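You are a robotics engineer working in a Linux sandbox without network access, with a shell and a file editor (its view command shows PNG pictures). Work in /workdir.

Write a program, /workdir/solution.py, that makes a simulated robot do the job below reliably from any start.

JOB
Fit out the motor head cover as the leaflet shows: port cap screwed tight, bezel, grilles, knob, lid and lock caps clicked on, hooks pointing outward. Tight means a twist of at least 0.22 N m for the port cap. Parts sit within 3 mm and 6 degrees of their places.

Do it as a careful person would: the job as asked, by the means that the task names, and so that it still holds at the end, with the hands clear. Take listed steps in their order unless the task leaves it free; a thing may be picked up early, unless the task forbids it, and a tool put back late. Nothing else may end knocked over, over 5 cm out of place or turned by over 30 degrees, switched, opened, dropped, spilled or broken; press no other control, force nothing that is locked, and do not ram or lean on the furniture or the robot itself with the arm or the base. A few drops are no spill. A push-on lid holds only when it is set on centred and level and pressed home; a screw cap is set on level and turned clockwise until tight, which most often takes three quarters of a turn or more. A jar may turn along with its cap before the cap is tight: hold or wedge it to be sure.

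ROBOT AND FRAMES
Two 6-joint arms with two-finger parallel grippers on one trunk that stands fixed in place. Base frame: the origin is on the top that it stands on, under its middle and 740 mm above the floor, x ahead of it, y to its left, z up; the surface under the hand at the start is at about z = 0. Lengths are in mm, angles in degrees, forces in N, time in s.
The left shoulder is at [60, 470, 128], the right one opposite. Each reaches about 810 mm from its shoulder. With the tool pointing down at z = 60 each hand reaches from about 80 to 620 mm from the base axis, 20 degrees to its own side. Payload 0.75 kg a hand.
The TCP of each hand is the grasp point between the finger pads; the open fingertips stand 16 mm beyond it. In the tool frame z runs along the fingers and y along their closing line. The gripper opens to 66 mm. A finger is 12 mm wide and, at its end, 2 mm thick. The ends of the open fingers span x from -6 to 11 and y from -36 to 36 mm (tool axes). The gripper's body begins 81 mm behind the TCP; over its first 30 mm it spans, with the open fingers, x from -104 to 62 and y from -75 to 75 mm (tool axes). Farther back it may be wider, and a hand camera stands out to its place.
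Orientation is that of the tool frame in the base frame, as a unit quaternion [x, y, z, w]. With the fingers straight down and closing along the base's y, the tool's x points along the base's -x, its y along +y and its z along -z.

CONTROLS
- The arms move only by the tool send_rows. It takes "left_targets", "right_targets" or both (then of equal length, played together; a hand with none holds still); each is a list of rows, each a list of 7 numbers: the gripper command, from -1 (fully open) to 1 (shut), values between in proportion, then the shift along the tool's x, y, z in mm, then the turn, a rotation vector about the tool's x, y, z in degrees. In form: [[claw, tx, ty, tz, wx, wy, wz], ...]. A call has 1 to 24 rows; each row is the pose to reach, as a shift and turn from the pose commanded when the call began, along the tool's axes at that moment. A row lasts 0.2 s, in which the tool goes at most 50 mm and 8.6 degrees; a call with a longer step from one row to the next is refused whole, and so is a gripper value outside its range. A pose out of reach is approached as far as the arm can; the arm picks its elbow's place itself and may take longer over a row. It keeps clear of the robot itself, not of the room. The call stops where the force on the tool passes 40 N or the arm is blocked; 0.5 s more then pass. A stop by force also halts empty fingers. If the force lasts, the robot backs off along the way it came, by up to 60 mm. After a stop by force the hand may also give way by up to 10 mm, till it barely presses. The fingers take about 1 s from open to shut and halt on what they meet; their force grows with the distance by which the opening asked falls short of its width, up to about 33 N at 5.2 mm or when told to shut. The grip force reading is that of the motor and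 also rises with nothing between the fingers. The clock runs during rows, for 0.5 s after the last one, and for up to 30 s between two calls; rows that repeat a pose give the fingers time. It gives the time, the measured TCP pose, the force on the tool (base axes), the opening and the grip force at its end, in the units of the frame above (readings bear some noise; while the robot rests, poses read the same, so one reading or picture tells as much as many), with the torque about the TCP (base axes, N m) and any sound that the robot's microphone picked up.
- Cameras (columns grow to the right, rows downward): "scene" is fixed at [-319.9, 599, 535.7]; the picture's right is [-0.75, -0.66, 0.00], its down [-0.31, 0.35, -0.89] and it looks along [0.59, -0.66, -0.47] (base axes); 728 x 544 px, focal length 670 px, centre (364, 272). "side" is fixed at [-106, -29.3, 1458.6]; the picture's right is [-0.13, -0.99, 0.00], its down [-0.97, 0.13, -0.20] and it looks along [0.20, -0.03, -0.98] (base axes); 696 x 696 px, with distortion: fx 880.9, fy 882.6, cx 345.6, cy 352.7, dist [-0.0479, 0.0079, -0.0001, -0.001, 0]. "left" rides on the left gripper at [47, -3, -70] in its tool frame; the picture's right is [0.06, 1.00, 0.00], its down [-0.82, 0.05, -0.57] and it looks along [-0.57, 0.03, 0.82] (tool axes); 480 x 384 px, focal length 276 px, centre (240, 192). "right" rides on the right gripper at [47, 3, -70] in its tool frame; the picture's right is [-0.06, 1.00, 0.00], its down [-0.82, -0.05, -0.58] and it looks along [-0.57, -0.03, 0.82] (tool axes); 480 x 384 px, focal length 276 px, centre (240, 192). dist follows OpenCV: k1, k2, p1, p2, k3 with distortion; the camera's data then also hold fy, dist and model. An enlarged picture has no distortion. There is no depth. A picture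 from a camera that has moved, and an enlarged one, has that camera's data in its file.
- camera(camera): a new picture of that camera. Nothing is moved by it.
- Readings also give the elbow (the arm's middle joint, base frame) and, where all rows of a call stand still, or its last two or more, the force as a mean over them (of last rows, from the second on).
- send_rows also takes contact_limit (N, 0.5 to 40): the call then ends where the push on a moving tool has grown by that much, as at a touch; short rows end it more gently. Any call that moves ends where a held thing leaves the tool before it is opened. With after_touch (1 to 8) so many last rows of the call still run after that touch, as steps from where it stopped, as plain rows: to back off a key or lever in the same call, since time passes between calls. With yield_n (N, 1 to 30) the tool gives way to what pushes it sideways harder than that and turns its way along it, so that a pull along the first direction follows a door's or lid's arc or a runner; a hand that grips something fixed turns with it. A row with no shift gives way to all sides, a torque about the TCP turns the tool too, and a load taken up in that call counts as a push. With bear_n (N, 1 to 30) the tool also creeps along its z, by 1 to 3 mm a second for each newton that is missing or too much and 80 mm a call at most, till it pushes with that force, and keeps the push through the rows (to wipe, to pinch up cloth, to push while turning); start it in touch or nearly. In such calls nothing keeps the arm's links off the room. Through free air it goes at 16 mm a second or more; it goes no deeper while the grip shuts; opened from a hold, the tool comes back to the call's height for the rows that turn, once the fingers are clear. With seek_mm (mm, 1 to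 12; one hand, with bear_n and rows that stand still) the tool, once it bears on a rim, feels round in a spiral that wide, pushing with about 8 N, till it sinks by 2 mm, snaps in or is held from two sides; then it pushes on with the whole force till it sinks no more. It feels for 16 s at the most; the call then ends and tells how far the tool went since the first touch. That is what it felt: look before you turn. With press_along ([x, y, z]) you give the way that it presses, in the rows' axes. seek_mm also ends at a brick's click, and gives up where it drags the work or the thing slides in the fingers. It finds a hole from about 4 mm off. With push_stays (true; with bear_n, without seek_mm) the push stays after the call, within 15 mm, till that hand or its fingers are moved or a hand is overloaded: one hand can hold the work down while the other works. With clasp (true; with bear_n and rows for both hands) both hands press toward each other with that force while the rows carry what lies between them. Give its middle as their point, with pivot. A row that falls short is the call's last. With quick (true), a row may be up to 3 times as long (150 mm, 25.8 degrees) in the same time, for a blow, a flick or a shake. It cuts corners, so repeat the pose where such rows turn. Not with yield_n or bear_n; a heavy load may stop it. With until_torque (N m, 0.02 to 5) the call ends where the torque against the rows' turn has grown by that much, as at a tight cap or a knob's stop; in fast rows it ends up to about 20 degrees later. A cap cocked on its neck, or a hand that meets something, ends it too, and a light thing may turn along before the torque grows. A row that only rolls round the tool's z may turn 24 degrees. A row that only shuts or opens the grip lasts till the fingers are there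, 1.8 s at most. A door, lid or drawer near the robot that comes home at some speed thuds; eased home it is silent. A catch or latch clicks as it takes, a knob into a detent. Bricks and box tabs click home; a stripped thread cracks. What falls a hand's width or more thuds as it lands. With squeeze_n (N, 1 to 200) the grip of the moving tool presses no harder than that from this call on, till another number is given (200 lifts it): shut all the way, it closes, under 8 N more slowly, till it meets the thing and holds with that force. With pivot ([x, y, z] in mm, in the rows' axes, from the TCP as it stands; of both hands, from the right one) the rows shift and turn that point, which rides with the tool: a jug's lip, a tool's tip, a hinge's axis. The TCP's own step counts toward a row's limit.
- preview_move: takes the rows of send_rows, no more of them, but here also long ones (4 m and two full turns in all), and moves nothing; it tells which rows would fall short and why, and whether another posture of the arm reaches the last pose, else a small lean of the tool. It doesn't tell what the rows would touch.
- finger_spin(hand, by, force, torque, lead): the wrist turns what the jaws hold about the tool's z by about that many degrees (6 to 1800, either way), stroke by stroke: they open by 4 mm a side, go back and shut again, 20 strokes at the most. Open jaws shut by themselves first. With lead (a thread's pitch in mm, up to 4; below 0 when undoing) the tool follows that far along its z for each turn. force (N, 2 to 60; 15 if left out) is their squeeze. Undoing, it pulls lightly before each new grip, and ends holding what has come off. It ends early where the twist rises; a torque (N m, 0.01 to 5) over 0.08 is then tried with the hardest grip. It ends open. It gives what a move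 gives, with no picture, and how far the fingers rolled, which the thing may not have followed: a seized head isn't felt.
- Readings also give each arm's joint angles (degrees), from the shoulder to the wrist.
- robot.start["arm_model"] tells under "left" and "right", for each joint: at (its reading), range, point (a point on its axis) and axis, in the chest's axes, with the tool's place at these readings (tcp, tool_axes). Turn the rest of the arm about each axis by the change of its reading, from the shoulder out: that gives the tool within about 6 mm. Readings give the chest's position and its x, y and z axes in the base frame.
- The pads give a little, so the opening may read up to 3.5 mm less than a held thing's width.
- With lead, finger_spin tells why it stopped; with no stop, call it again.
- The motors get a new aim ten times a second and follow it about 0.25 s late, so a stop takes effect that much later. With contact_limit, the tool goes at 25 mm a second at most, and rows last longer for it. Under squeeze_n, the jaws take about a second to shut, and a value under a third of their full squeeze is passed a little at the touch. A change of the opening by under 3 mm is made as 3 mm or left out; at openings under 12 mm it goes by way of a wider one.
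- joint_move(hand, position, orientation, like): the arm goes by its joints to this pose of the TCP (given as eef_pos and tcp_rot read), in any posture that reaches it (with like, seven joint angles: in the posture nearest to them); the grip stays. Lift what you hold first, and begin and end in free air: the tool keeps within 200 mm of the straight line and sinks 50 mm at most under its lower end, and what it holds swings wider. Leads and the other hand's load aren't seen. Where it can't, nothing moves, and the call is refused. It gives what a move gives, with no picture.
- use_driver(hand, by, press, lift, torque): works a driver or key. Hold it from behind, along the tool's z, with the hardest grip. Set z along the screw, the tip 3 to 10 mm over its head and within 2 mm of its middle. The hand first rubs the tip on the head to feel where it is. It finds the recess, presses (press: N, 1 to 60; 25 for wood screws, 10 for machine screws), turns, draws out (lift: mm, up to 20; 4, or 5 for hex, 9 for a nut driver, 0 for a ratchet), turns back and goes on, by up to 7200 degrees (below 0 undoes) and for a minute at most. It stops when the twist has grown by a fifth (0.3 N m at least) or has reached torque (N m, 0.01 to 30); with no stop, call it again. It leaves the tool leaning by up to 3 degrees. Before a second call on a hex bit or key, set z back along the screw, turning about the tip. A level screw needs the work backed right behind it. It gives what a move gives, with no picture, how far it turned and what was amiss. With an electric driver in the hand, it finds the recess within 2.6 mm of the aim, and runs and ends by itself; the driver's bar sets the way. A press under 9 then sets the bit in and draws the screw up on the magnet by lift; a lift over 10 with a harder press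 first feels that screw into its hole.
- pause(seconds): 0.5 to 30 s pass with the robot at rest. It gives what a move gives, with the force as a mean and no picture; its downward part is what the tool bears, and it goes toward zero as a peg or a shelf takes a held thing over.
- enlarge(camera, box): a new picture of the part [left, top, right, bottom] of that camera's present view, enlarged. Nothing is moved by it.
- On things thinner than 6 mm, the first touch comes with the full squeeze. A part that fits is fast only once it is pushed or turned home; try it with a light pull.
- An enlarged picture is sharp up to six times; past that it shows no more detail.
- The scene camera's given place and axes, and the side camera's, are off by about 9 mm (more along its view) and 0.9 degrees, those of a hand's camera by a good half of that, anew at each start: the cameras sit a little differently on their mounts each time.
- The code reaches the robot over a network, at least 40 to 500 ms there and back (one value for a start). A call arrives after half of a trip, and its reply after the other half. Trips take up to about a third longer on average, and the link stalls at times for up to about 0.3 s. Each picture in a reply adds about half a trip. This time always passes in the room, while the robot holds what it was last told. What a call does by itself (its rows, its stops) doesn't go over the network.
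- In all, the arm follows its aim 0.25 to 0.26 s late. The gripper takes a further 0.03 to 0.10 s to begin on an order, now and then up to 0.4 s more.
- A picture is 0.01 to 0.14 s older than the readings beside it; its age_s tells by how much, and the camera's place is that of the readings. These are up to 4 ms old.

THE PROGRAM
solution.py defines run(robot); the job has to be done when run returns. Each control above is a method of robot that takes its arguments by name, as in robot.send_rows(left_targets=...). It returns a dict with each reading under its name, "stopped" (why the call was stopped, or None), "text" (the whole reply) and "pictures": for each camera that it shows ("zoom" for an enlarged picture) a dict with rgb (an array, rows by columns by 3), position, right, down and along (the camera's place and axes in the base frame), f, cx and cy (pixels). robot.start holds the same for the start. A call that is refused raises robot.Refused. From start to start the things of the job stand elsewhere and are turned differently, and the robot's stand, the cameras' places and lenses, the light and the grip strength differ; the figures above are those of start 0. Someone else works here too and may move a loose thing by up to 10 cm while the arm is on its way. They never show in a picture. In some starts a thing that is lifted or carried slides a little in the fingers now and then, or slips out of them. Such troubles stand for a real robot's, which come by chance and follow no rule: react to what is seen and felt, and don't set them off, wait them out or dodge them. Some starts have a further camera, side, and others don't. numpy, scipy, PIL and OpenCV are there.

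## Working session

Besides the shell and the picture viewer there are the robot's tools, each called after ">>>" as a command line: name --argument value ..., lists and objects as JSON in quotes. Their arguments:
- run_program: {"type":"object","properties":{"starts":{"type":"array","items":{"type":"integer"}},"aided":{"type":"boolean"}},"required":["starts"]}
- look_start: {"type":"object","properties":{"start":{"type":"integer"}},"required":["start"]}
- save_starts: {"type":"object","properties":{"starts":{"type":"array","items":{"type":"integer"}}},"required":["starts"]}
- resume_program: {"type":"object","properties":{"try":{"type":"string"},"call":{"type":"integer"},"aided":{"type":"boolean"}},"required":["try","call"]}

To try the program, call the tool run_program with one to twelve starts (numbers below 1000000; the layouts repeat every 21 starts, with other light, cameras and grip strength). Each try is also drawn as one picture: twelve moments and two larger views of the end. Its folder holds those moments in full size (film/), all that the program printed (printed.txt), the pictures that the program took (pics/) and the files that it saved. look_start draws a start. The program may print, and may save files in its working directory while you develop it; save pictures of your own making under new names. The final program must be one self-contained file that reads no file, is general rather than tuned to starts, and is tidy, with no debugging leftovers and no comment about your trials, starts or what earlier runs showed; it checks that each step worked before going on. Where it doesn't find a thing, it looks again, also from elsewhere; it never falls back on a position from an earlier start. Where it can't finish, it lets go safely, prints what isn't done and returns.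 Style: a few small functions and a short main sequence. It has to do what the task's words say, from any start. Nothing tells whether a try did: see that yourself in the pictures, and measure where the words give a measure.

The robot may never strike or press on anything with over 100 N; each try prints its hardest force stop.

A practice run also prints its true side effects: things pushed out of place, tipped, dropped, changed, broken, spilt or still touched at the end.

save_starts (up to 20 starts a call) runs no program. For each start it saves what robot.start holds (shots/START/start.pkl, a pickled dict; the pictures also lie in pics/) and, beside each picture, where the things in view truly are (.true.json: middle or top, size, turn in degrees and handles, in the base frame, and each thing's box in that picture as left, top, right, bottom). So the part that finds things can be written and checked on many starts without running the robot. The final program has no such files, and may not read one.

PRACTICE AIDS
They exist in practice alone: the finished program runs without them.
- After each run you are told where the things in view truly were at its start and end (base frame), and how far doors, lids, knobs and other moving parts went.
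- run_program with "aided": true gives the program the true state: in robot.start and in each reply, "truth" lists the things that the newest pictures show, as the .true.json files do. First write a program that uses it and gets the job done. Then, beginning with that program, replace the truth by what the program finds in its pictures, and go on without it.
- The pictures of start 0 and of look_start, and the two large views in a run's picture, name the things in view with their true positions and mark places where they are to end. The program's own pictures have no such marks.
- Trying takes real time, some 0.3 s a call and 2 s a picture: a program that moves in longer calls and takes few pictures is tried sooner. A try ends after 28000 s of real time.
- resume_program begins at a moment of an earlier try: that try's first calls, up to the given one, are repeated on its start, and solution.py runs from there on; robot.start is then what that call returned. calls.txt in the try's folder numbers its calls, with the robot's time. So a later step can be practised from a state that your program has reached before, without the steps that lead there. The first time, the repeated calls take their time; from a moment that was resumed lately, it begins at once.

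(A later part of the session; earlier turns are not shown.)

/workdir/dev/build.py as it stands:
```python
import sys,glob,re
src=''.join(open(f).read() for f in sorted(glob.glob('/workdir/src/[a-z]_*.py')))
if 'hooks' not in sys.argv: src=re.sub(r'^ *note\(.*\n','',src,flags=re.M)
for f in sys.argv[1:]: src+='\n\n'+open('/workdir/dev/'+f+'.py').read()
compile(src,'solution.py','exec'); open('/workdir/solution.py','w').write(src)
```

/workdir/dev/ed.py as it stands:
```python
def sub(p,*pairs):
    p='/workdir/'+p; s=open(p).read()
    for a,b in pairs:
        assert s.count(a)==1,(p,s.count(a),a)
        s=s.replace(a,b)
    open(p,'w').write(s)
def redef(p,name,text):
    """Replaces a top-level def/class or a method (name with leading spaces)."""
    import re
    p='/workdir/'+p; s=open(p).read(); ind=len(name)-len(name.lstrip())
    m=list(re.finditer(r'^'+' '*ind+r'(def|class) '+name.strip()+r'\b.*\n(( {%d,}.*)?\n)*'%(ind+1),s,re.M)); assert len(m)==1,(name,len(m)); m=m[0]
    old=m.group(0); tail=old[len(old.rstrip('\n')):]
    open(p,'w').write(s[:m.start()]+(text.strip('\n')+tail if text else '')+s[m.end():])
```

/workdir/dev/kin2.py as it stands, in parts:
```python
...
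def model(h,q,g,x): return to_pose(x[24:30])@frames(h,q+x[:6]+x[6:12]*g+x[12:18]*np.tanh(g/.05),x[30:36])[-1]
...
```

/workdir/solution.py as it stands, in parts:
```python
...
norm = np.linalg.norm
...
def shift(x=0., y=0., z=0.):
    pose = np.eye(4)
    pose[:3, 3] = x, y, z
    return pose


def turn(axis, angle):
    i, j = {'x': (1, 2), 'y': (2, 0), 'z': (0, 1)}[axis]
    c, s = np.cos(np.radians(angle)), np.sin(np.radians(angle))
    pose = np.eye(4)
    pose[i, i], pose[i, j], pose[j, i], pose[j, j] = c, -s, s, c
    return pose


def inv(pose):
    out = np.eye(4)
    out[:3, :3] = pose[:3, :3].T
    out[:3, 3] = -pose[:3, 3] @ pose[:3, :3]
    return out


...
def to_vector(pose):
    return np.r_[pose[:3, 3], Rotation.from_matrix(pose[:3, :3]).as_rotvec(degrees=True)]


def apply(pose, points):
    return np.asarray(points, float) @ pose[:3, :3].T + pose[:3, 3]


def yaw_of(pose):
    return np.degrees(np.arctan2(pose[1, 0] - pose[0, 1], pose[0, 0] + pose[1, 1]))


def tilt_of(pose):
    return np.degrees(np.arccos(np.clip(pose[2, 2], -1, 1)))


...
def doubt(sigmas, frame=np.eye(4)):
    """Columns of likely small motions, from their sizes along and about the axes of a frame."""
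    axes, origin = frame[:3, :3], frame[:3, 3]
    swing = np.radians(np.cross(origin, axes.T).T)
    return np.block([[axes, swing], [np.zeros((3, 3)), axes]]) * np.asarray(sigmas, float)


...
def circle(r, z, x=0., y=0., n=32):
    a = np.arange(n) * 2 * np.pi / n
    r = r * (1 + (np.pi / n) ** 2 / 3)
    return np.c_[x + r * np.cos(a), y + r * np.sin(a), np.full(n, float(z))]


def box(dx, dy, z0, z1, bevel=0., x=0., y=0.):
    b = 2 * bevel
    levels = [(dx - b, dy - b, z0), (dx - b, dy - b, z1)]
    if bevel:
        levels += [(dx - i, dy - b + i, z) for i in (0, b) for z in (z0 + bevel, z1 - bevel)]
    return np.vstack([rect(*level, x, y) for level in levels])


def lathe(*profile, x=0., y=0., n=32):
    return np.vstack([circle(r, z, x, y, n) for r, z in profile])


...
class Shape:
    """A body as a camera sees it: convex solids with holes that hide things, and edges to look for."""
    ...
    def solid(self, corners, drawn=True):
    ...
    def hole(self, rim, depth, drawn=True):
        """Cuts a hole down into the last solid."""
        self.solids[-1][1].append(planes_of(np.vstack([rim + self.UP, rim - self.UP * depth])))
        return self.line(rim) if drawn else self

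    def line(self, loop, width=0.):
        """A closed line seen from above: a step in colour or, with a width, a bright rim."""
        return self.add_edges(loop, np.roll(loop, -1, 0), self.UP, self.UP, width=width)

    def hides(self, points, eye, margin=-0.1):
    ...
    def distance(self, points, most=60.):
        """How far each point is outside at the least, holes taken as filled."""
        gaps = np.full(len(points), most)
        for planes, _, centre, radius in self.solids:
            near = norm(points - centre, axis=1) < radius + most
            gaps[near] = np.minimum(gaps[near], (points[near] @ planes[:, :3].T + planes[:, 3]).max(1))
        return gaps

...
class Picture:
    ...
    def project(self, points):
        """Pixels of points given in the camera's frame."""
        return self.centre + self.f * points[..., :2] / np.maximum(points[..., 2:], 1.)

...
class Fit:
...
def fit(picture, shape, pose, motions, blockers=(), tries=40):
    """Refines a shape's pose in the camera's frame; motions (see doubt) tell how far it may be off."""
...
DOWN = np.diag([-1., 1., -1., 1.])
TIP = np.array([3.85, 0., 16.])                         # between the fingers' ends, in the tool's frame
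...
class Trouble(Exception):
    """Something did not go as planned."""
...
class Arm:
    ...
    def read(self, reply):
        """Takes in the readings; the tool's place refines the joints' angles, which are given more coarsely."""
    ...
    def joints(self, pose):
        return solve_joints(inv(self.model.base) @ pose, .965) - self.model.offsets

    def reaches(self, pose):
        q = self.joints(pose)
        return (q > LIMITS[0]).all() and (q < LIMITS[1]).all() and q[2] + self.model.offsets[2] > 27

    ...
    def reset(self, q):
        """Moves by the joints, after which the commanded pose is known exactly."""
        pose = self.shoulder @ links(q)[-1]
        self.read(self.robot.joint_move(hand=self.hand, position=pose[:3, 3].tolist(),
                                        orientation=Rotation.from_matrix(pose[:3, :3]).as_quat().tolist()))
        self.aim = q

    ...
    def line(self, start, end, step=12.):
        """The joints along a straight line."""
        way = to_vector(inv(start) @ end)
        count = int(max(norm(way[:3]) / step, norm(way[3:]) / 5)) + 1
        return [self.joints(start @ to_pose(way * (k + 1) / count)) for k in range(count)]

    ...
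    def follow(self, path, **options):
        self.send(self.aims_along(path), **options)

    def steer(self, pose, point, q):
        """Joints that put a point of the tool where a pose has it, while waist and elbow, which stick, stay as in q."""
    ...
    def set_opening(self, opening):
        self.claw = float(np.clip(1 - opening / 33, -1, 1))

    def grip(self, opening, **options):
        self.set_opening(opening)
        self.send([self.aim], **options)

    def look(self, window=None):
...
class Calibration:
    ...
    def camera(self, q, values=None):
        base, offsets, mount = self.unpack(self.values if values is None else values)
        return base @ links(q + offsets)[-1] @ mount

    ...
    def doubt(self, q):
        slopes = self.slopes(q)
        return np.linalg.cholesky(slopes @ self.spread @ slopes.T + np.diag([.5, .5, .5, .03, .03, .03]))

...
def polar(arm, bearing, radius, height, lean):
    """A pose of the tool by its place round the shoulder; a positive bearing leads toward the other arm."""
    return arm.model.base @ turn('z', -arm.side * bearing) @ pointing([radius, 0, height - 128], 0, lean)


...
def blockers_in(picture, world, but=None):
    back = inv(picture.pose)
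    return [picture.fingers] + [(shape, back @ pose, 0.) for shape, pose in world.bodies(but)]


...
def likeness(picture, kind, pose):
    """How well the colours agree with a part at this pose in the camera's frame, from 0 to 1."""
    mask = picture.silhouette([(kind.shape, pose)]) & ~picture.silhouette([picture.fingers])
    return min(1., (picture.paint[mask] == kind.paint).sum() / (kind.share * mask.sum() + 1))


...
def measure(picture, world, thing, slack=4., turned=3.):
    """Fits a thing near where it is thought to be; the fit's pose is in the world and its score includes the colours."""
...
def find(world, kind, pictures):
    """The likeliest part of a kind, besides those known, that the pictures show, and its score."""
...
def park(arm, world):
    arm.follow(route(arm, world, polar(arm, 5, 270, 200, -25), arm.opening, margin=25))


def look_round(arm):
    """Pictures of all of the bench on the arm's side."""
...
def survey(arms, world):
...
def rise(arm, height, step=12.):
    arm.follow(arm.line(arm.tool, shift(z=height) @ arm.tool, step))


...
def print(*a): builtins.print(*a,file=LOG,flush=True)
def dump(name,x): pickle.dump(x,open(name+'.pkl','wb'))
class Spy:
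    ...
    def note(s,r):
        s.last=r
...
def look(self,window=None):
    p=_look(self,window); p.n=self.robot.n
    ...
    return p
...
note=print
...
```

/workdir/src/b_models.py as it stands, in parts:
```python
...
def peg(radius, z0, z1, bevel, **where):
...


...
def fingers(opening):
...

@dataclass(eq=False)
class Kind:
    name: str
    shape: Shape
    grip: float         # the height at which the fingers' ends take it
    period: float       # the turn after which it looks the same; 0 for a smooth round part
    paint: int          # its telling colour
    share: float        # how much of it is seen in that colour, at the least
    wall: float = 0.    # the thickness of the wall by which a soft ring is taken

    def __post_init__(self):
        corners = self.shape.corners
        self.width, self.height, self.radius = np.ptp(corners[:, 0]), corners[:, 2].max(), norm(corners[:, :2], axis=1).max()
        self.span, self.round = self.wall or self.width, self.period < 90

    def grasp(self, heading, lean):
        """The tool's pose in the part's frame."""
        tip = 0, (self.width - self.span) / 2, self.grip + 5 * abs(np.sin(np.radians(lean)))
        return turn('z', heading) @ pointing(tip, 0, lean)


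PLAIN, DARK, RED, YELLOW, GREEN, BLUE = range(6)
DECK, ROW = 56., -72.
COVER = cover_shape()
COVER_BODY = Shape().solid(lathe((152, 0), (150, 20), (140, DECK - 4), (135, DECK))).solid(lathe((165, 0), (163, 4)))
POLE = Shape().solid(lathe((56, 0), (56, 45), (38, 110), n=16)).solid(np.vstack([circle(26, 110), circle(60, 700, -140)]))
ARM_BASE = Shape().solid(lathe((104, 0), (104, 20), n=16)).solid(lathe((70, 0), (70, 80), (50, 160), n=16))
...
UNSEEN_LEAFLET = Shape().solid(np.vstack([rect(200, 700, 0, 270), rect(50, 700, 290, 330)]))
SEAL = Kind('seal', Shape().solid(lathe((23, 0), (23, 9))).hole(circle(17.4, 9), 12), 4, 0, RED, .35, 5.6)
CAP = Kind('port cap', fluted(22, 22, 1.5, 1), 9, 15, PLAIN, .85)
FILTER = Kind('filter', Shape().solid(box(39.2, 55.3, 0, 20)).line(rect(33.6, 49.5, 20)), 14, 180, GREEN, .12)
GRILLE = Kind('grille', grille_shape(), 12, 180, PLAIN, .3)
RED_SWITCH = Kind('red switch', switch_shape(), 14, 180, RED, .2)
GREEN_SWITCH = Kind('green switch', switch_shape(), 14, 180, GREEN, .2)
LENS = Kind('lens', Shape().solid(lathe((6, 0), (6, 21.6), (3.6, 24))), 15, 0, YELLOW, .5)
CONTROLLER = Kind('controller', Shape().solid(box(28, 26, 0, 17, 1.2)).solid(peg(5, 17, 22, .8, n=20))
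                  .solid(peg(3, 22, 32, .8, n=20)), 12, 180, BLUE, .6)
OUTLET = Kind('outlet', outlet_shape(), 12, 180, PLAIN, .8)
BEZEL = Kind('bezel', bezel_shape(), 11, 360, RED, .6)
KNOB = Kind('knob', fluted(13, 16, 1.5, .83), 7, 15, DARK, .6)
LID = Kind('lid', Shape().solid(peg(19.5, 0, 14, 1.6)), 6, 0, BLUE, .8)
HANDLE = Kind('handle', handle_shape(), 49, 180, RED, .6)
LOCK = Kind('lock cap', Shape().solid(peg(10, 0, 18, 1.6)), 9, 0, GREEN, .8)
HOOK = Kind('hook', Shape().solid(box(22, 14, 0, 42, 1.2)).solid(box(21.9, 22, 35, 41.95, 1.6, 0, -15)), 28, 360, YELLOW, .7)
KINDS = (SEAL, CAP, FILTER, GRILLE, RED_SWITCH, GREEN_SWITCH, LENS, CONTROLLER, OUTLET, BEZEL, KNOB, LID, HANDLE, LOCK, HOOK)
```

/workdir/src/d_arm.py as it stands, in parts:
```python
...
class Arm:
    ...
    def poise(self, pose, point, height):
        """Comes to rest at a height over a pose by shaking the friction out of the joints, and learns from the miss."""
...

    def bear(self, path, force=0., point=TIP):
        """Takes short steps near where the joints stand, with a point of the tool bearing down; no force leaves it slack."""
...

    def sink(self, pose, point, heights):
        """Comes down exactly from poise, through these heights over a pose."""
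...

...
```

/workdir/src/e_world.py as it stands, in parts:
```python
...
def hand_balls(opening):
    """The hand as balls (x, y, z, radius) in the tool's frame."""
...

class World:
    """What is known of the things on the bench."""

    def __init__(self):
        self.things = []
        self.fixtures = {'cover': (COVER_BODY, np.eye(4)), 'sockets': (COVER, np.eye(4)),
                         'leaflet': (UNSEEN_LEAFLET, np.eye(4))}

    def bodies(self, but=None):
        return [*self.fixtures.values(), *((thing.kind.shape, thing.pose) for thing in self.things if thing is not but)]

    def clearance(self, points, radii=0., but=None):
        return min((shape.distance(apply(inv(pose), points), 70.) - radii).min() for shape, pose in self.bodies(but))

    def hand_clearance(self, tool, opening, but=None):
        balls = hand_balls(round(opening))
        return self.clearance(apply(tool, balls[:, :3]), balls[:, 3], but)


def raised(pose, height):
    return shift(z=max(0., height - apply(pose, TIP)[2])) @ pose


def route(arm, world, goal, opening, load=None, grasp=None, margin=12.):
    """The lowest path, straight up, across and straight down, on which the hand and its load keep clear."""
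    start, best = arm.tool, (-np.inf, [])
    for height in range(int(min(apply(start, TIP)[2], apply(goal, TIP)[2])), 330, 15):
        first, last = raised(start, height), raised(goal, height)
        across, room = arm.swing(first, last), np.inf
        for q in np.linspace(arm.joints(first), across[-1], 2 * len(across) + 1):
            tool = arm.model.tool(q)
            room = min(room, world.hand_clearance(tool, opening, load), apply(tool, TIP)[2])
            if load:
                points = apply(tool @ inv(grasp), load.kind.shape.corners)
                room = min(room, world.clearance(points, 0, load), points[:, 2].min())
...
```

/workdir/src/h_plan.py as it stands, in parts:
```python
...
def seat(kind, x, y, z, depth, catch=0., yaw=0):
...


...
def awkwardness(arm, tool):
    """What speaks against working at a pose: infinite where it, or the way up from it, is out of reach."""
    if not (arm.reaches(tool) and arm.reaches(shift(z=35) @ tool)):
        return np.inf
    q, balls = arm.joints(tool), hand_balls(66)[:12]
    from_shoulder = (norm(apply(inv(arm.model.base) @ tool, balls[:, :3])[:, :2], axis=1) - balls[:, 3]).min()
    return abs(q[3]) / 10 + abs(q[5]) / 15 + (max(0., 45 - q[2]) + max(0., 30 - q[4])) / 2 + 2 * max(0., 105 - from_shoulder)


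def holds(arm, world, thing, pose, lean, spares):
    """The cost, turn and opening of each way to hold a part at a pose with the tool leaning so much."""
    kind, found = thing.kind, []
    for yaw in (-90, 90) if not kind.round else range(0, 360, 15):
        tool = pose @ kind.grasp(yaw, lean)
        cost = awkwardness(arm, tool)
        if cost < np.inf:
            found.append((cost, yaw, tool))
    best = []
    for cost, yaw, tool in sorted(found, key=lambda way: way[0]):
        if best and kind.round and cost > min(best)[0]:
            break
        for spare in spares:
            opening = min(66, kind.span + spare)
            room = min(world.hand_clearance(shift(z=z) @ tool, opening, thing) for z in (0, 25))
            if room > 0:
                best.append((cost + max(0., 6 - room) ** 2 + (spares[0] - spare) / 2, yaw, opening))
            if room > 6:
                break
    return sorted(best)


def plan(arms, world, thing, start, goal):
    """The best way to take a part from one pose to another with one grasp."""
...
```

View /workdir/pics/m.png

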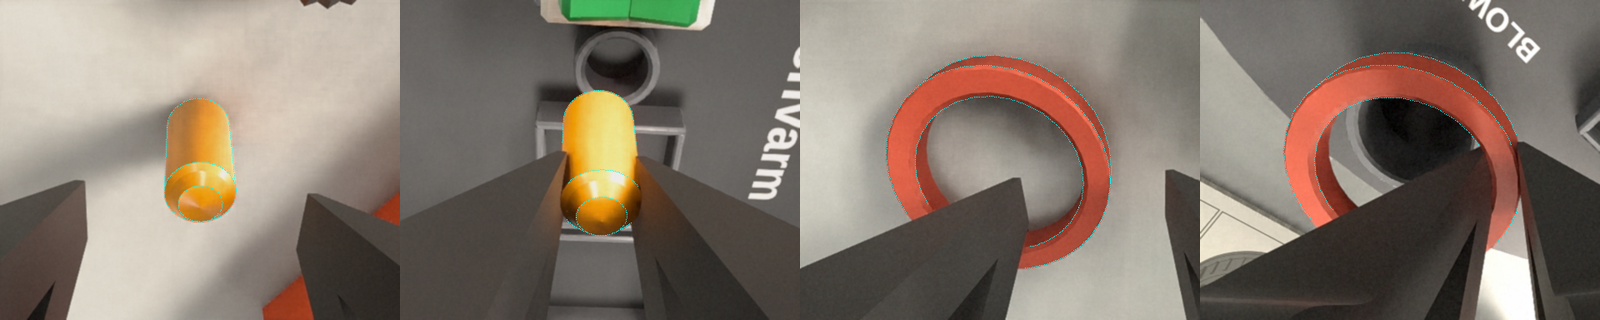

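```bash
cd /workdir/dev && cat > /tmp/e2.py <<'E'
from ed import *
sub('src/b_models.py',("lathe((6, 0), (6, 21.6), (3.6, 24))","lathe((5.93, 0), (5.93, 21.2), (3.57, 24.2))"),
("Shape().solid(lathe((23, 0), (23, 9))).hole(circle(17.4, 9), 12), 4,","Shape().solid(lathe((23, .6), (23, 8.4))).hole(circle(17.35, 8.4), 12), 4,"),
("box(21.9, 22, 35, 41.95, 1.6, 0, -15)","box(21.9, 22.5, 35, 41.95, 1.9, 0, -15)"),
("peg(10, 0, 18, 1.6)","peg(9.93, 0, 18.1, 1.5)"))
redef('src/e_world.py','World','''
class World:
    """What is known of the things on the bench."""

    def __init__(self):
        self.things, self.cover = [], np.eye(4)
        self.fixtures = {'cover': (COVER_BODY, np.eye(4)), 'leaflet': (UNSEEN_LEAFLET, np.eye(4))}

    def bodies(self, but=None):
        return [*self.fixtures.values(), (COVER, self.cover),
                *((thing.kind.shape, thing.pose) for thing in self.things if thing is not but)]

    def clearance(self, points, radii=0., but=None):
        return min((shape.distance(apply(inv(pose), points), 70.) - radii).min() for shape, pose in self.bodies(but))

    def hand_clearance(self, tool, opening, but=None):
        balls = hand_balls(round(opening))
        return self.clearance(apply(tool, balls[:, :3]), balls[:, 3], but)

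    def outline(self, eye, spacing):
        """The outline of the cover with what is fitted to it, as of one shape."""
        bodies = [(COVER, self.cover), *((thing.kind.shape, thing.pose) for thing in self.things if thing.fitted)]
        outlines = [(pose, *shape.outline(apply(inv(pose), eye), spacing)) for shape, pose in bodies]
        points, along, widths = map(np.concatenate, zip(*((apply(pose, points), along @ pose[:3, :3].T, widths)
                                                          for pose, points, along, widths in outlines)))
        seen = ~np.any([shape.hides(apply(inv(pose), points), apply(inv(pose), eye)) for shape, pose in bodies], 0)
        return points[seen], along[seen], widths[seen]

    def move_cover(self, motion):
        self.cover = motion @ self.cover
        for thing in self.things:
            if thing.fitted:
                thing.pose = motion @ thing.pose
''')
s=open('/workdir/src/h_plan.py').read()
a=s.index('@dataclass(eq=False)\nclass Seat'); b=s.index('@dataclass(eq=False)\nclass Plan')
s=s[:a]+'''@dataclass(eq=False)
class Seat:
    kind: Kind
    pose: np.ndarray
    rim: float          # how far above its seat the part stands on the rim of its guide
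    inside: float       # how far above its seat it is surely in that guide
    snaps: bool = False


def on_deck(x, y, z=0., yaw=0.):
    return shift(x, y, DECK + z) @ turn('z', yaw)


SEATS = [Seat(SEAL, on_deck(100, 0), 20, 18.2), Seat(CAP, on_deck(100, 0, 9), 11, 9.6),
         *(Seat(FILTER, on_deck(52, y), 10, 5) for y in (62, -62)),
         *(Seat(GRILLE, on_deck(52, y), 10, 6, True) for y in (62, -62)),
         *(Seat(kind, on_deck(ROW, y), 9, 4.5) for kind, y in
           ((RED_SWITCH, 63), (GREEN_SWITCH, 35), (LENS, 11), (CONTROLLER, -17), (OUTLET, -55))),
         Seat(BEZEL, on_deck(ROW, 0), 11, 5, True),
         Seat(KNOB, on_deck(ROW, -17, 22), 10, 6, True), Seat(LID, on_deck(ROW, -55, 21), 9, 5.5, True),
         Seat(HANDLE, on_deck(0, 0), 18.7, 8),
         *(Seat(LOCK, on_deck(0, y, 8), 10.7, 6.5, True) for y in (80, -80)),
         Seat(HOOK, on_deck(0, 117, yaw=180), 16, 7), Seat(HOOK, on_deck(0, -117), 16, 7)]


'''+s[b:]
open('/workdir/src/h_plan.py','w').write(s)
sub('src/h_plan.py',('''    return abs(q[3]) / 10 + abs(q[5]) / 15 + (max(0., 45 - q[2]) + max(0., 30 - q[4])) / 2 + 2 * max(0., 105 - from_shoulder)''',
'''    return (abs(q[3]) / 10 + abs(q[5]) / 15 + (max(0., 45 - q[2]) + max(0., 30 - q[4])) / 2
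            + max(0., 130 - from_shoulder) + sum(20 * max(0., 1 - norm(q - other) / 25) for other in arm.mishaps))'''),
("        cost = awkwardness(arm, tool)\n","        cost = max(awkwardness(arm, pose @ kind.grasp(yaw + sway, lean)) for sway in ((-30, 0, 30) if kind is CAP else (0,)))\n"))
E
PYTHONPATH=. python3 /tmp/e2.py
cat > ../src/i_hold.py <<'E'


# ---------------------------------------------------------------- taking and setting down

STEADY, SLIPPED = [.15, .15, .15, .15, .15, .15], [3, .5, 3, 1, 6, 1]


def close_up(arm, thing):
    """A picture enlarged round a thing."""
    pixels = arm.view.project(apply(inv(arm.model.camera(arm.q)) @ thing.pose, thing.kind.shape.corners))
    half = arm.view.size / 2 * max(.4, ((np.ptp(pixels, axis=0) + 60) / arm.view.size).max())
    if half[0] > .42 * arm.view.size[0]:
        return arm.look()
    middle = ((pixels.min(0) + pixels.max(0)) / 2).clip(half, arm.view.size - half)
    return arm.look([*(middle - half), *(middle + half)])


def refit(picture, world, thing, frame, *slacks):
    """Fits a thing with ever wider slacks about a frame of its own; a wider one counts only where it fits better."""
    best, blockers = Fit(thing.pose), blockers_in(picture, world, thing)
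    for slack in slacks:
        found = fit(picture, thing.kind.shape, inv(picture.pose) @ thing.pose, doubt(slack, frame), blockers, 80)
        found.score *= likeness(picture, thing.kind, found.pose)
        found.pose = picture.pose @ found.pose
        note(f'   [{picture.n}] refit {found.score:.2f}', to_vector(inv(thing.pose @ frame) @ found.pose @ frame))
        if found.score > 1.2 * best.score:
            best = found
    return best


def track_cover(arm, world):
    """Follows the cover, which has some play in its ring."""
    picture = arm.look()
    held = [(arm.hold.thing.kind.shape, inv(picture.pose) @ arm.hold.pose, 2.)] if arm.hold else []
    found = fit(picture, world, inv(picture.pose), doubt([1, 1, 0, 0, 0, .5]), [picture.fingers, *held])
    note(f'   [{picture.n}] cover {found.score:.2f} n={found.count}', to_vector(picture.pose @ found.pose)[[0, 1, 5]], to_vector(picture.pose @ found.pose @ world.cover)[[0, 1, 5]])
    if found.score > .25 and found.count > 60:
        world.move_cover(picture.pose @ found.pose)


class Hold:
    """A part between the fingers."""

    def __init__(self, arm, world, thing):
        self.arm, self.world, self.thing, self.grasp = arm, world, thing, inv(thing.pose) @ arm.tool

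    @property
    def pose(self):
        return self.arm.tool @ inv(self.grasp)

    @property
    def foot(self):
        return inv(self.grasp)[:3, 3]

    def check(self, *slacks):
        """Looks how the part sits in the fingers."""
        self.thing.pose = self.pose
        picture = close_up(self.arm, self.thing)
        self.thing.pose = self.pose
        pinch = shift(*apply(self.grasp, TIP - [0, 0, 4])) @ turn('z', yaw_of(self.grasp @ DOWN))
        found = refit(picture, self.world, self.thing, pinch, *slacks)
        if found.score < .2 or abs(self.arm.opening + 1 - self.thing.kind.span) > 3:
            raise Trouble(f'the {self.thing.kind.name} does not sit in the fingers')
        self.thing.pose, self.grasp = found.pose, inv(found.pose) @ self.arm.tool

    def carry(self, pose):
        self.arm.follow(route(self.arm, self.world, pose @ self.grasp, self.arm.opening, self.thing, self.grasp))

    def stir(self, pose, radius):
        """Rubs the part once round a small circle about a pose, so that it can drop into its guide."""
        angles = np.arange(10) * np.pi / 4 + np.arctan2(*(self.pose - pose)[1::-1, 3])
        twist = 15 * radius / max(self.thing.kind.radius, 25)
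        poses = [shift(radius * np.cos(a), radius * np.sin(a)) @ pose @ turn('z', twist * np.sin(1.5 * a)) for a in angles]
        self.arm.bear([self.arm.steer(pose @ self.grasp, self.foot, self.arm.q) for pose in poses], 2, self.foot)

    def lower(self, goal, seat):
        """Lets the part down from above its guide, stirring it where it is held up; tells whether it got in."""
        arm, rim, radius = self.arm, shift(z=seat.rim) @ goal @ self.grasp, 0.
        arm.poise(rim, self.foot, 10)
        note('    poise', to_vector(inv(goal) @ self.pose) - [0, 0, seat.rim + 10, 0, 0, 0], arm.trim)
        arm.sink(rim, self.foot, (8, 6, 4, 2.5, 1, -.5, -2, -3.5))
        for _ in range(30):
            height = self.pose[2, 3] - goal[2, 3]
            note(f'    stir {radius:.1f}', to_vector(inv(goal) @ self.pose))
            if height < seat.inside or arm.clicked:
                return True
            if radius > 4:
                break
            if radius:
                self.stir(shift(z=height) @ goal, radius)
            else:
                arm.bear([arm.joints(shift(z=max(0, height - step)) @ goal @ self.grasp) for step in (0, 1.5, 3)], 1, self.foot)
            radius = 0. if self.pose[2, 3] - goal[2, 3] < height - 1.2 else radius + .9
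        return False

    def release(self):
        kind = self.thing.kind
        self.arm.bear([self.arm.q] * 2)
        self.thing.pose = self.pose
        self.arm.grip(kind.span + 8)
        self.arm.hold = None
        self.arm.rise(kind.height - kind.grip + 20, 6)


def track(arm, world, thing, slack):
    """Brings the pose of a loose thing up to date."""
    found = measure(arm.look() if slack > 2 else close_up(arm, thing), world, thing, slack, 1.5 * slack)
    note(f'   [{arm.robot.n}] track {found.score:.2f}', to_vector(inv(thing.pose) @ found.pose), 'z %.1f' % found.pose[2, 3])
    if found.score < .25:
        world.things.remove(thing)
        raise Trouble(f'the {thing.kind.name} is not where it was')
    thing.pose = shift(*found.pose[:3, 3]) @ turn('z', yaw_of(found.pose))


def take(world, thing, way):
    arm, clear = way.arm, thing.kind.height - thing.kind.grip + 9
    arm.set_opening(66)
    arm.follow(route(arm, world, shift(z=clear + 30) @ thing.pose @ way.grasp, 66))
    track(arm, world, thing, 5)
    arm.set_opening(way.opening)
    arm.follow(arm.line(arm.tool, shift(z=clear) @ thing.pose @ way.grasp))
    arm.poise(thing.pose @ way.grasp, TIP, clear)
    track(arm, world, thing, 1.5)
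    arm.sink(thing.pose @ way.grasp, TIP, [*np.arange(clear - 2, 0, -3), 0, 0])
    note('    down', apply(arm.tool, TIP) - apply(thing.pose @ way.grasp, TIP))
    arm.bear([arm.q])
    arm.grip(0)
    arm.hold = Hold(arm, world, thing)
    arm.hold.check([.5, 1.5, .3, .3, .3, 2])
    arm.rise(15, 8)
    return arm.hold


def insert(hold, seat, place):
    """Sets a held part into its guide, at a place given in the cover's frame."""
    arm, world = hold.arm, hold.world
    hold.carry(shift(z=seat.rim + 14) @ world.cover @ place)
    arm.clicked = False
    for _ in range(4):
        hold.check(STEADY, SLIPPED)
        track_cover(arm, world)
        if hold.lower(world.cover @ place, seat):
            return
        arm.follow(arm.line(arm.tool, shift(z=seat.rim + 12) @ world.cover @ place @ hold.grasp, 5))
    raise Trouble(f'the {seat.kind.name} does not go in')


def press(arm, pose, point, forces):
    """Presses toward a pose ever harder, till it is reached or something clicks."""
    for force in forces:
        if arm.clicked:
            break
        try:
            arm.bear([arm.joints(pose)] * 2, force, point)
        except Trouble:
            break
        note('    press', force, apply(arm.tool, point) - apply(pose, point), arm.reply[arm.hand + '_ft_force'])


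def press_on_top(hold, goal):
    """Presses a part that has been let go with the ends of both fingers."""
    arm, kind = hold.arm, hold.thing.kind
    tool = goal @ hold.grasp
    corner = TIP + [np.clip(-100 * tool[2, 0], -5, 5), 0, 0]
    tool = shift(*apply(goal, [0, 0, kind.height]) - apply(tool, corner)) @ tool
    top = shift(z=hold.thing.pose[2, 3] - goal[2, 3]) @ tool
    arm.set_opening(38 if kind.wall else max(kind.width - 19, 6))
    arm.follow(arm.line(arm.tool, shift(z=12) @ top, 3))
    arm.poise(top, corner, 10)
    arm.sink(top, corner, (8, 6, 4, 2, 0, -2))
    note('    touch', apply(arm.tool, corner) - apply(tool, corner), arm.opening)
    press(arm, tool, corner, (2, 8, 14, 19, 23, 27))
    arm.bear([arm.q] * 2)
    arm.rise(30, 6)
E
cat > x10.py <<'E'

def screw_test(hold,goal):
    arm=hold.arm; world=hold.world; total=0; top=DATA['top']; thing=hold.thing
    for stroke in range(14):
        z=hold.pose[2,3]-goal[2,3]; at=lambda a,z:shift(z=z)@goal@turn('z',a)@hold.grasp
        ok=lambda a:arm.reaches(at(a,z+10)) and hold.world.hand_clearance(at(a,z),54,hold.thing)>2 and abs(arm.joints(at(a,z))[5])<100
        hi=0
        while hi<90 and ok(hi+10): hi+=10
        lo=0
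        while lo>-90 and ok(lo-10): lo-=10
        if stroke:
            arm.bear([arm.q]*2); arm.grip(54); arm.follow([arm.joints(at(a,z+2)) for a in range(lo,hi+1,5)]); arm.poise(at(hi,z),TIP,5); arm.sink(at(hi,z),TIP,(3,1.5,0,0)); arm.bear([arm.q]); arm.grip(0)
        a=hi if stroke else 0; step=15
        while a>lo:
            arm.follow([arm.joints(at(b,z)) for b in np.linspace(a,a-step,4)[1:]],4,hold.foot); a-=step; total+=step; z=hold.pose[2,3]-goal[2,3]
            m=arm.reply[arm.hand+'_moment']; print('    turn',total,to_vector(inv(goal@turn('z',a))@hold.pose),m,arm.reply[arm.hand+'_ft_force'],'%.2f'%(arm.aim-arm.q)[5])
            if abs(m[2])>.25: step=3
            DATA['n']=DATA.get('n',0)+(abs(m[2])>.3)
            if abs(m[2])>top or total>1300 or DATA['n']>25: return
        arm.look(); print('   CAP',[t for t in arm.robot.last.get('truth') or [] if 'port' in t['name']])
def do(arms,world,st):
    goal=shift(z=st.rim*(st.kind is SEAL))@world.cover@st.pose
    P,thing=min(((plan(arms,world,th,th.pose,goal),th) for th in world.things if th.kind is st.kind and not th.fitted),key=lambda x:x[0].cost)
    arm,k=P.arm,st.kind; print('==',k.name,arm.hand,'lean %.0f'%(180-tilt_of(P.grasp)),P.opening,'t',arm.reply['t'],int(time.time()-T0))
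    place=st.pose@inv(goal)@P.goal
    if DATA.get('arm') not in(None,arm): park(DATA['arm'],world)
    DATA['arm']=arm; DATA['tag']='pick '+k.name; DATA['thing']=thing
    hold=take(world,thing,P); DATA['tag']='hand '+k.name
    insert(hold,st,place); goal=world.cover@place
    if k is CAP: screw_test(hold,goal)
    elif k is not SEAL: press(arm,goal@hold.grasp,hold.foot,(6,12,17) if st.snaps else (3,))
    hold.release()
    if k is SEAL or st.snaps and not arm.clicked: press_on_top(hold,goal)
    thing.pose,thing.fitted=goal,True
    DATA['tag']='seat '+k.name; arm.grip(66); p=close_up(arm,thing)
    refit(p,world,thing,np.eye(4),[.5,.5,1,.5,.5,5 if k.round else 1],[2,2,6,5,5,4])
    print('   SEAT',k.name,arm.clicked,[(t['foot_top_z'],t['tilt']) for t in arm.robot.last.get('truth') or [] if NAME[k.name] in t['name']])
NAME={k.name:k.name.split()[0] for k in KINDS}; NAME['port cap']='port'; NAME['outlet']='tool outlet'
def run(robot):
    robot=Spy(robot); DATA['world']=world=World(); arms=[Arm(robot,h) for h in('left','right')]; DATA['top']=(.45,.9)[int(abs(robot.start['left_eef_pos'][0])*10)%2]
    DATA['tag']='survey'; survey(arms,world); print('found',len(world.things),[a.bias for a in arms])
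    dump('models',{a.hand:a.model.__dict__ for a in arms})
    for st in SEATS[:3]:
      for attempt in range(2):
        try: do(arms,world,st); break
        except Exception:
            print('ERR',traceback.format_exc()[-400:]); a=DATA['arm']
            try:
                a.look(); a.grip(66); a.hold=None; a.reset(a.joints(shift(z=60)@a.tool))
                if DATA['thing'] not in world.things:
                    a.follow(route(a,world,polar(a,66,350,220,-15),66,margin=25)); sc,th=find(world,st.kind,look_round(a)); print('refound',sc); world.things.append(th)
            except Exception: print(traceback.format_exc()[-200:]); return
    park(DATA['arm'],world); print(time.time()-T0)
E
python3 build.py hooks x10 && python3 -c "
import ast,sys
exec(open('/workdir/solution.py').read().replace(\"open('log.txt','w')\",'sys.stdout'))"
```

```text
(no output)
```

>>> run_program --starts '[0,1,3,16]' --aided true

```text
start 0: the program ran to its end; ended at 398 s after 256 calls; force stops 0; side effects: none; picture: runs/019_start0/film.png
truly, at the start (base frame, mm): red rocker switch middle [98.0, 34.0, 14.0], turned -77.0 degrees; green rocker switch middle [203.0, 176.0, 14.0], turned -89.0 degrees; pilot lens middle [257.0, 166.0, 12.0], turned -80.0 degrees; speed controller middle [164.0, 278.0, 16.0], turned -77.0 degrees; tool outlet middle [92.0, 270.0, 15.0], turned -79.0 degrees; port seal middle [204.0, -535.0, 5.0], turned -110.0 degrees; cover handle middle [424.0, 185.0, 30.0], turned -103.0 degrees; exhaust filter middle [150.0, -328.0, 10.0], turned -99.0 degrees; cord hook middle [432.0, -372.0, 21.0], turned 81.0 degrees; exhaust filter middle [49.0, -317.0, 10.0], turned -54.0 degrees; cord hook middle [426.0, -440.0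, 21.0], turned -72.0 degrees; switch bezel middle [326.0, 213.0, 11.0], turned -92.0 degrees; speed knob middle [250.0, 208.0, 8.0], turned -115.0 degrees; outlet lid middle [143.0, 205.0, 7.0], turned -102.0 degrees; port cap middle [433.0, -503.0, 11.0], turned -72.0 degrees; exhaust grille middle [267.0, -345.0, 12.0], turned -72.0 degrees
truly, at the end (base frame, mm): red rocker switch middle [98.0, 34.0, 14.0], turned -77.0 degrees; green rocker switch middle [203.0, 176.0, 14.0], turned -89.0 degrees; pilot lens middle [257.0, 166.0, 12.0], turned -80.0 degrees; speed controller middle [164.0, 278.0, 16.0], turned -77.0 degrees; tool outlet middle [92.0, 270.0, 15.0], turned -79.0 degrees; port seal middle [389.0, -102.0, 60.0], turned -4.0 degrees; cover handle middle [424.0, 185.0, 30.0], turned -103.0 degrees; exhaust filter middle [341.0, -40.0, 66.0], turned -91.0 degrees; cord hook middle [432.0, -372.0, 21.0], turned 81.0 degrees; exhaust filter middle [49.0, -317.0, 10.0], turned -54.0 degrees; cord hook middle [426.0, -440.0, 21.0], turned -72.0 degrees; switch bezel middle [326.0, 213.0, 11.0], turned -92.0 degrees; speed knob middle [250.0, 208.0, 8.0], turned -115.0 degrees; outlet lid middle [143.0, 205.0, 7.0], turned -102.0 degrees; port cap middle [389.0, -102.0, 76.0], turned -8.0 degrees; exhaust grille middle [267.0, -345.0, 12.0], turned -72.0 degrees

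start 1: the program ran to its end; ended at 429 s after 257 calls; force stops 0; side effects: none; picture: runs/019_start1/film.png
truly, at the start (base frame, mm): red rocker switch middle [111.0, 64.0, 14.0], turned -124.0 degrees; green rocker switch middle [263.0, 131.0, 14.0], turned -80.0 degrees; pilot lens middle [283.0, 180.0, 12.0], turned -83.0 degrees; speed controller middle [115.0, 155.0, 16.0], turned -58.0 degrees; tool outlet middle [101.0, 309.0, 15.0], turned -86.0 degrees; port seal middle [231.0, -379.0, 5.0], turned -112.0 degrees; cover handle middle [449.0, 216.0, 30.0], turned -86.0 degrees; exhaust filter middle [133.0, -261.0, 10.0], turned -68.0 degrees; cord hook middle [464.0, -273.0, 21.0], turned 76.0 degrees; exhaust filter middle [210.0, -265.0, 10.0], turned -58.0 degrees; cord hook middle [468.0, -343.0, 21.0], turned -93.0 degrees; switch bezel middle [374.0, 252.0, 11.0], turned -94.0 degrees; speed knob middle [216.0, 133.0, 8.0], turned -87.0 degrees; outlet lid middle [214.0, 201.0, 7.0], turned -98.0 degrees; port cap middle [446.0, -450.0, 11.0], turned -111.0 degrees; exhaust grille middle [318.0, -270.0, 12.0], turned -106.0 degrees
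truly, at the end (base frame, mm): red rocker switch middle [111.0, 64.0, 14.0], turned -124.0 degrees; green rocker switch middle [263.0, 131.0, 14.0], turned -80.0 degrees; pilot lens middle [283.0, 180.0, 12.0], turned -83.0 degrees; speed controller middle [115.0, 155.0, 16.0], turned -58.0 degrees; tool outlet middle [101.0, 309.0, 15.0], turned -86.0 degrees; port seal middle [440.0, -52.0, 60.0], turned -83.0 degrees; cover handle middle [449.0, 216.0, 30.0], turned -86.0 degrees; exhaust filter middle [392.0, 10.0, 66.0], turned -91.0 degrees; cord hook middle [464.0, -273.0, 21.0], turned 76.0 degrees; exhaust filter middle [210.0, -265.0, 10.0], turned -58.0 degrees; cord hook middle [468.0, -343.0, 21.0], turned -93.0 degrees; switch bezel middle [374.0, 252.0, 11.0], turned -94.0 degrees; speed knob middle [216.0, 133.0, 8.0], turned -87.0 degrees; outlet lid middle [214.0, 201.0, 7.0], turned -98.0 degrees; port cap middle [440.0, -52.0, 76.0], turned -67.0 degrees; exhaust grille middle [318.0, -270.0, 12.0], turned -106.0 degrees

start 3: the program ran to its end; ended at 605 s after 375 calls; force stops 0; side effects: none; picture: runs/019_start3/film.png
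truly, at the start (base frame, mm): red rocker switch middle [224.0, 254.0, 14.0], turned -68.0 degrees; green rocker switch middle [334.0, 241.0, 14.0], turned -83.0 degrees; pilot lens middle [278.0, 264.0, 12.0], turned -69.0 degrees; speed controller middle [135.0, 265.0, 16.0], turned -119.0 degrees; tool outlet middle [362.0, 484.0, 15.0], turned -127.0 degrees; port seal middle [173.0, -348.0, 5.0], turned -57.0 degrees; cover handle middle [467.0, 392.0, 30.0], turned -104.0 degrees; exhaust filter middle [163.0, -190.0, 10.0], turned -100.0 degrees; cord hook middle [460.0, -214.0, 21.0], turned 104.0 degrees; exhaust filter middle [232.0, -220.0, 10.0], turned -107.0 degrees; cord hook middle [568.0, -246.0, 21.0], turned -98.0 degrees; switch bezel middle [371.0, 360.0, 11.0], turned -92.0 degrees; speed knob middle [246.0, 338.0, 8.0], turned -85.0 degrees; outlet lid middle [190.0, 342.0, 7.0], turned -73.0 degrees; port cap middle [328.0, -359.0, 11.0], turned -93.0 degrees; exhaust grille middle [309.0, -188.0, 12.0], turned -94.0 degrees
truly, at the end (base frame, mm): red rocker switch middle [224.0, 254.0, 14.0], turned -68.0 degrees; green rocker switch middle [334.0, 241.0, 14.0], turned -83.0 degrees; pilot lens middle [278.0, 264.0, 12.0], turned -69.0 degrees; speed controller middle [135.0, 265.0, 16.0], turned -119.0 degrees; tool outlet middle [362.0, 484.0, 15.0], turned -127.0 degrees; port seal middle [439.0, 45.0, 61.0], turned 109.0 degrees; cover handle middle [467.0, 392.0, 30.0], turned -104.0 degrees; exhaust filter middle [392.0, 109.0, 66.0], turned -91.0 degrees; cord hook middle [460.0, -214.0, 21.0], turned 104.0 degrees; exhaust filter middle [232.0, -220.0, 10.0], turned -107.0 degrees; cord hook middle [568.0, -246.0, 21.0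], turned -98.0 degrees; switch bezel middle [371.0, 360.0, 11.0], turned -92.0 degrees; speed knob middle [246.0, 338.0, 8.0], turned -85.0 degrees; outlet lid middle [190.0, 342.0, 7.0], turned -73.0 degrees; port cap middle [439.0, 45.0, 77.0], turned -68.0 degrees; exhaust grille middle [309.0, -188.0, 12.0], turned -94.0 degrees

start 16: the program ran to its end; ended at 510 s after 351 calls; force stops 0; side effects: none; picture: runs/019_start16/film.png
truly, at the start (base frame, mm): red rocker switch middle [239.0, 179.0, 14.0], turned -84.0 degrees; green rocker switch middle [226.0, 229.0, 14.0], turned -104.0 degrees; pilot lens middle [252.0, 127.0, 12.0], turned -79.0 degrees; speed controller middle [136.0, 276.0, 16.0], turned -100.0 degrees; tool outlet middle [160.0, 212.0, 15.0], turned -74.0 degrees; port seal middle [115.0, -346.0, 5.0], turned -76.0 degrees; cover handle middle [446.0, 250.0, 30.0], turned -98.0 degrees; exhaust filter middle [160.0, -261.0, 10.0], turned -104.0 degrees; cord hook middle [447.0, -240.0, 21.0], turned 90.0 degrees; exhaust filter middle [237.0, -304.0, 10.0], turned -121.0 degrees; cord hook middle [437.0, -370.0, 21.0], turned -79.0 degrees; switch bezel middle [371.0, 237.0, 11.0], turned -87.0 degrees; speed knob middle [295.0, 232.0, 8.0], turned -76.0 degrees; outlet lid middle [282.0, 296.0, 7.0], turned -90.0 degrees; port cap middle [388.0, -444.0, 11.0], turned -93.0 degrees; exhaust grille middle [325.0, -285.0, 12.0], turned -88.0 degrees
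truly, at the end (base frame, mm): red rocker switch middle [239.0, 179.0, 14.0], turned -84.0 degrees; green rocker switch middle [226.0, 229.0, 14.0], turned -104.0 degrees; pilot lens middle [252.0, 127.0, 12.0], turned -79.0 degrees; speed controller middle [136.0, 276.0, 16.0], turned -100.0 degrees; tool outlet middle [160.0, 212.0, 15.0], turned -74.0 degrees; port seal middle [443.0, -50.0, 61.0], turned 28.0 degrees; cover handle middle [446.0, 250.0, 30.0], turned -98.0 degrees; exhaust filter middle [394.0, 12.0, 66.0], turned -90.0 degrees; cord hook middle [447.0, -240.0, 21.0], turned 90.0 degrees; exhaust filter middle [237.0, -304.0, 10.0], turned -121.0 degrees; cord hook middle [437.0, -370.0, 21.0], turned -79.0 degrees; switch bezel middle [371.0, 237.0, 11.0], turned -87.0 degrees; speed knob middle [295.0, 232.0, 8.0], turned -76.0 degrees; outlet lid middle [282.0, 296.0, 7.0], turned -90.0 degrees; port cap middle [443.0, -50.0, 80.0], turned -152.0 degrees; exhaust grille middle [325.0, -285.0, 12.0], turned -88.0 degrees
```

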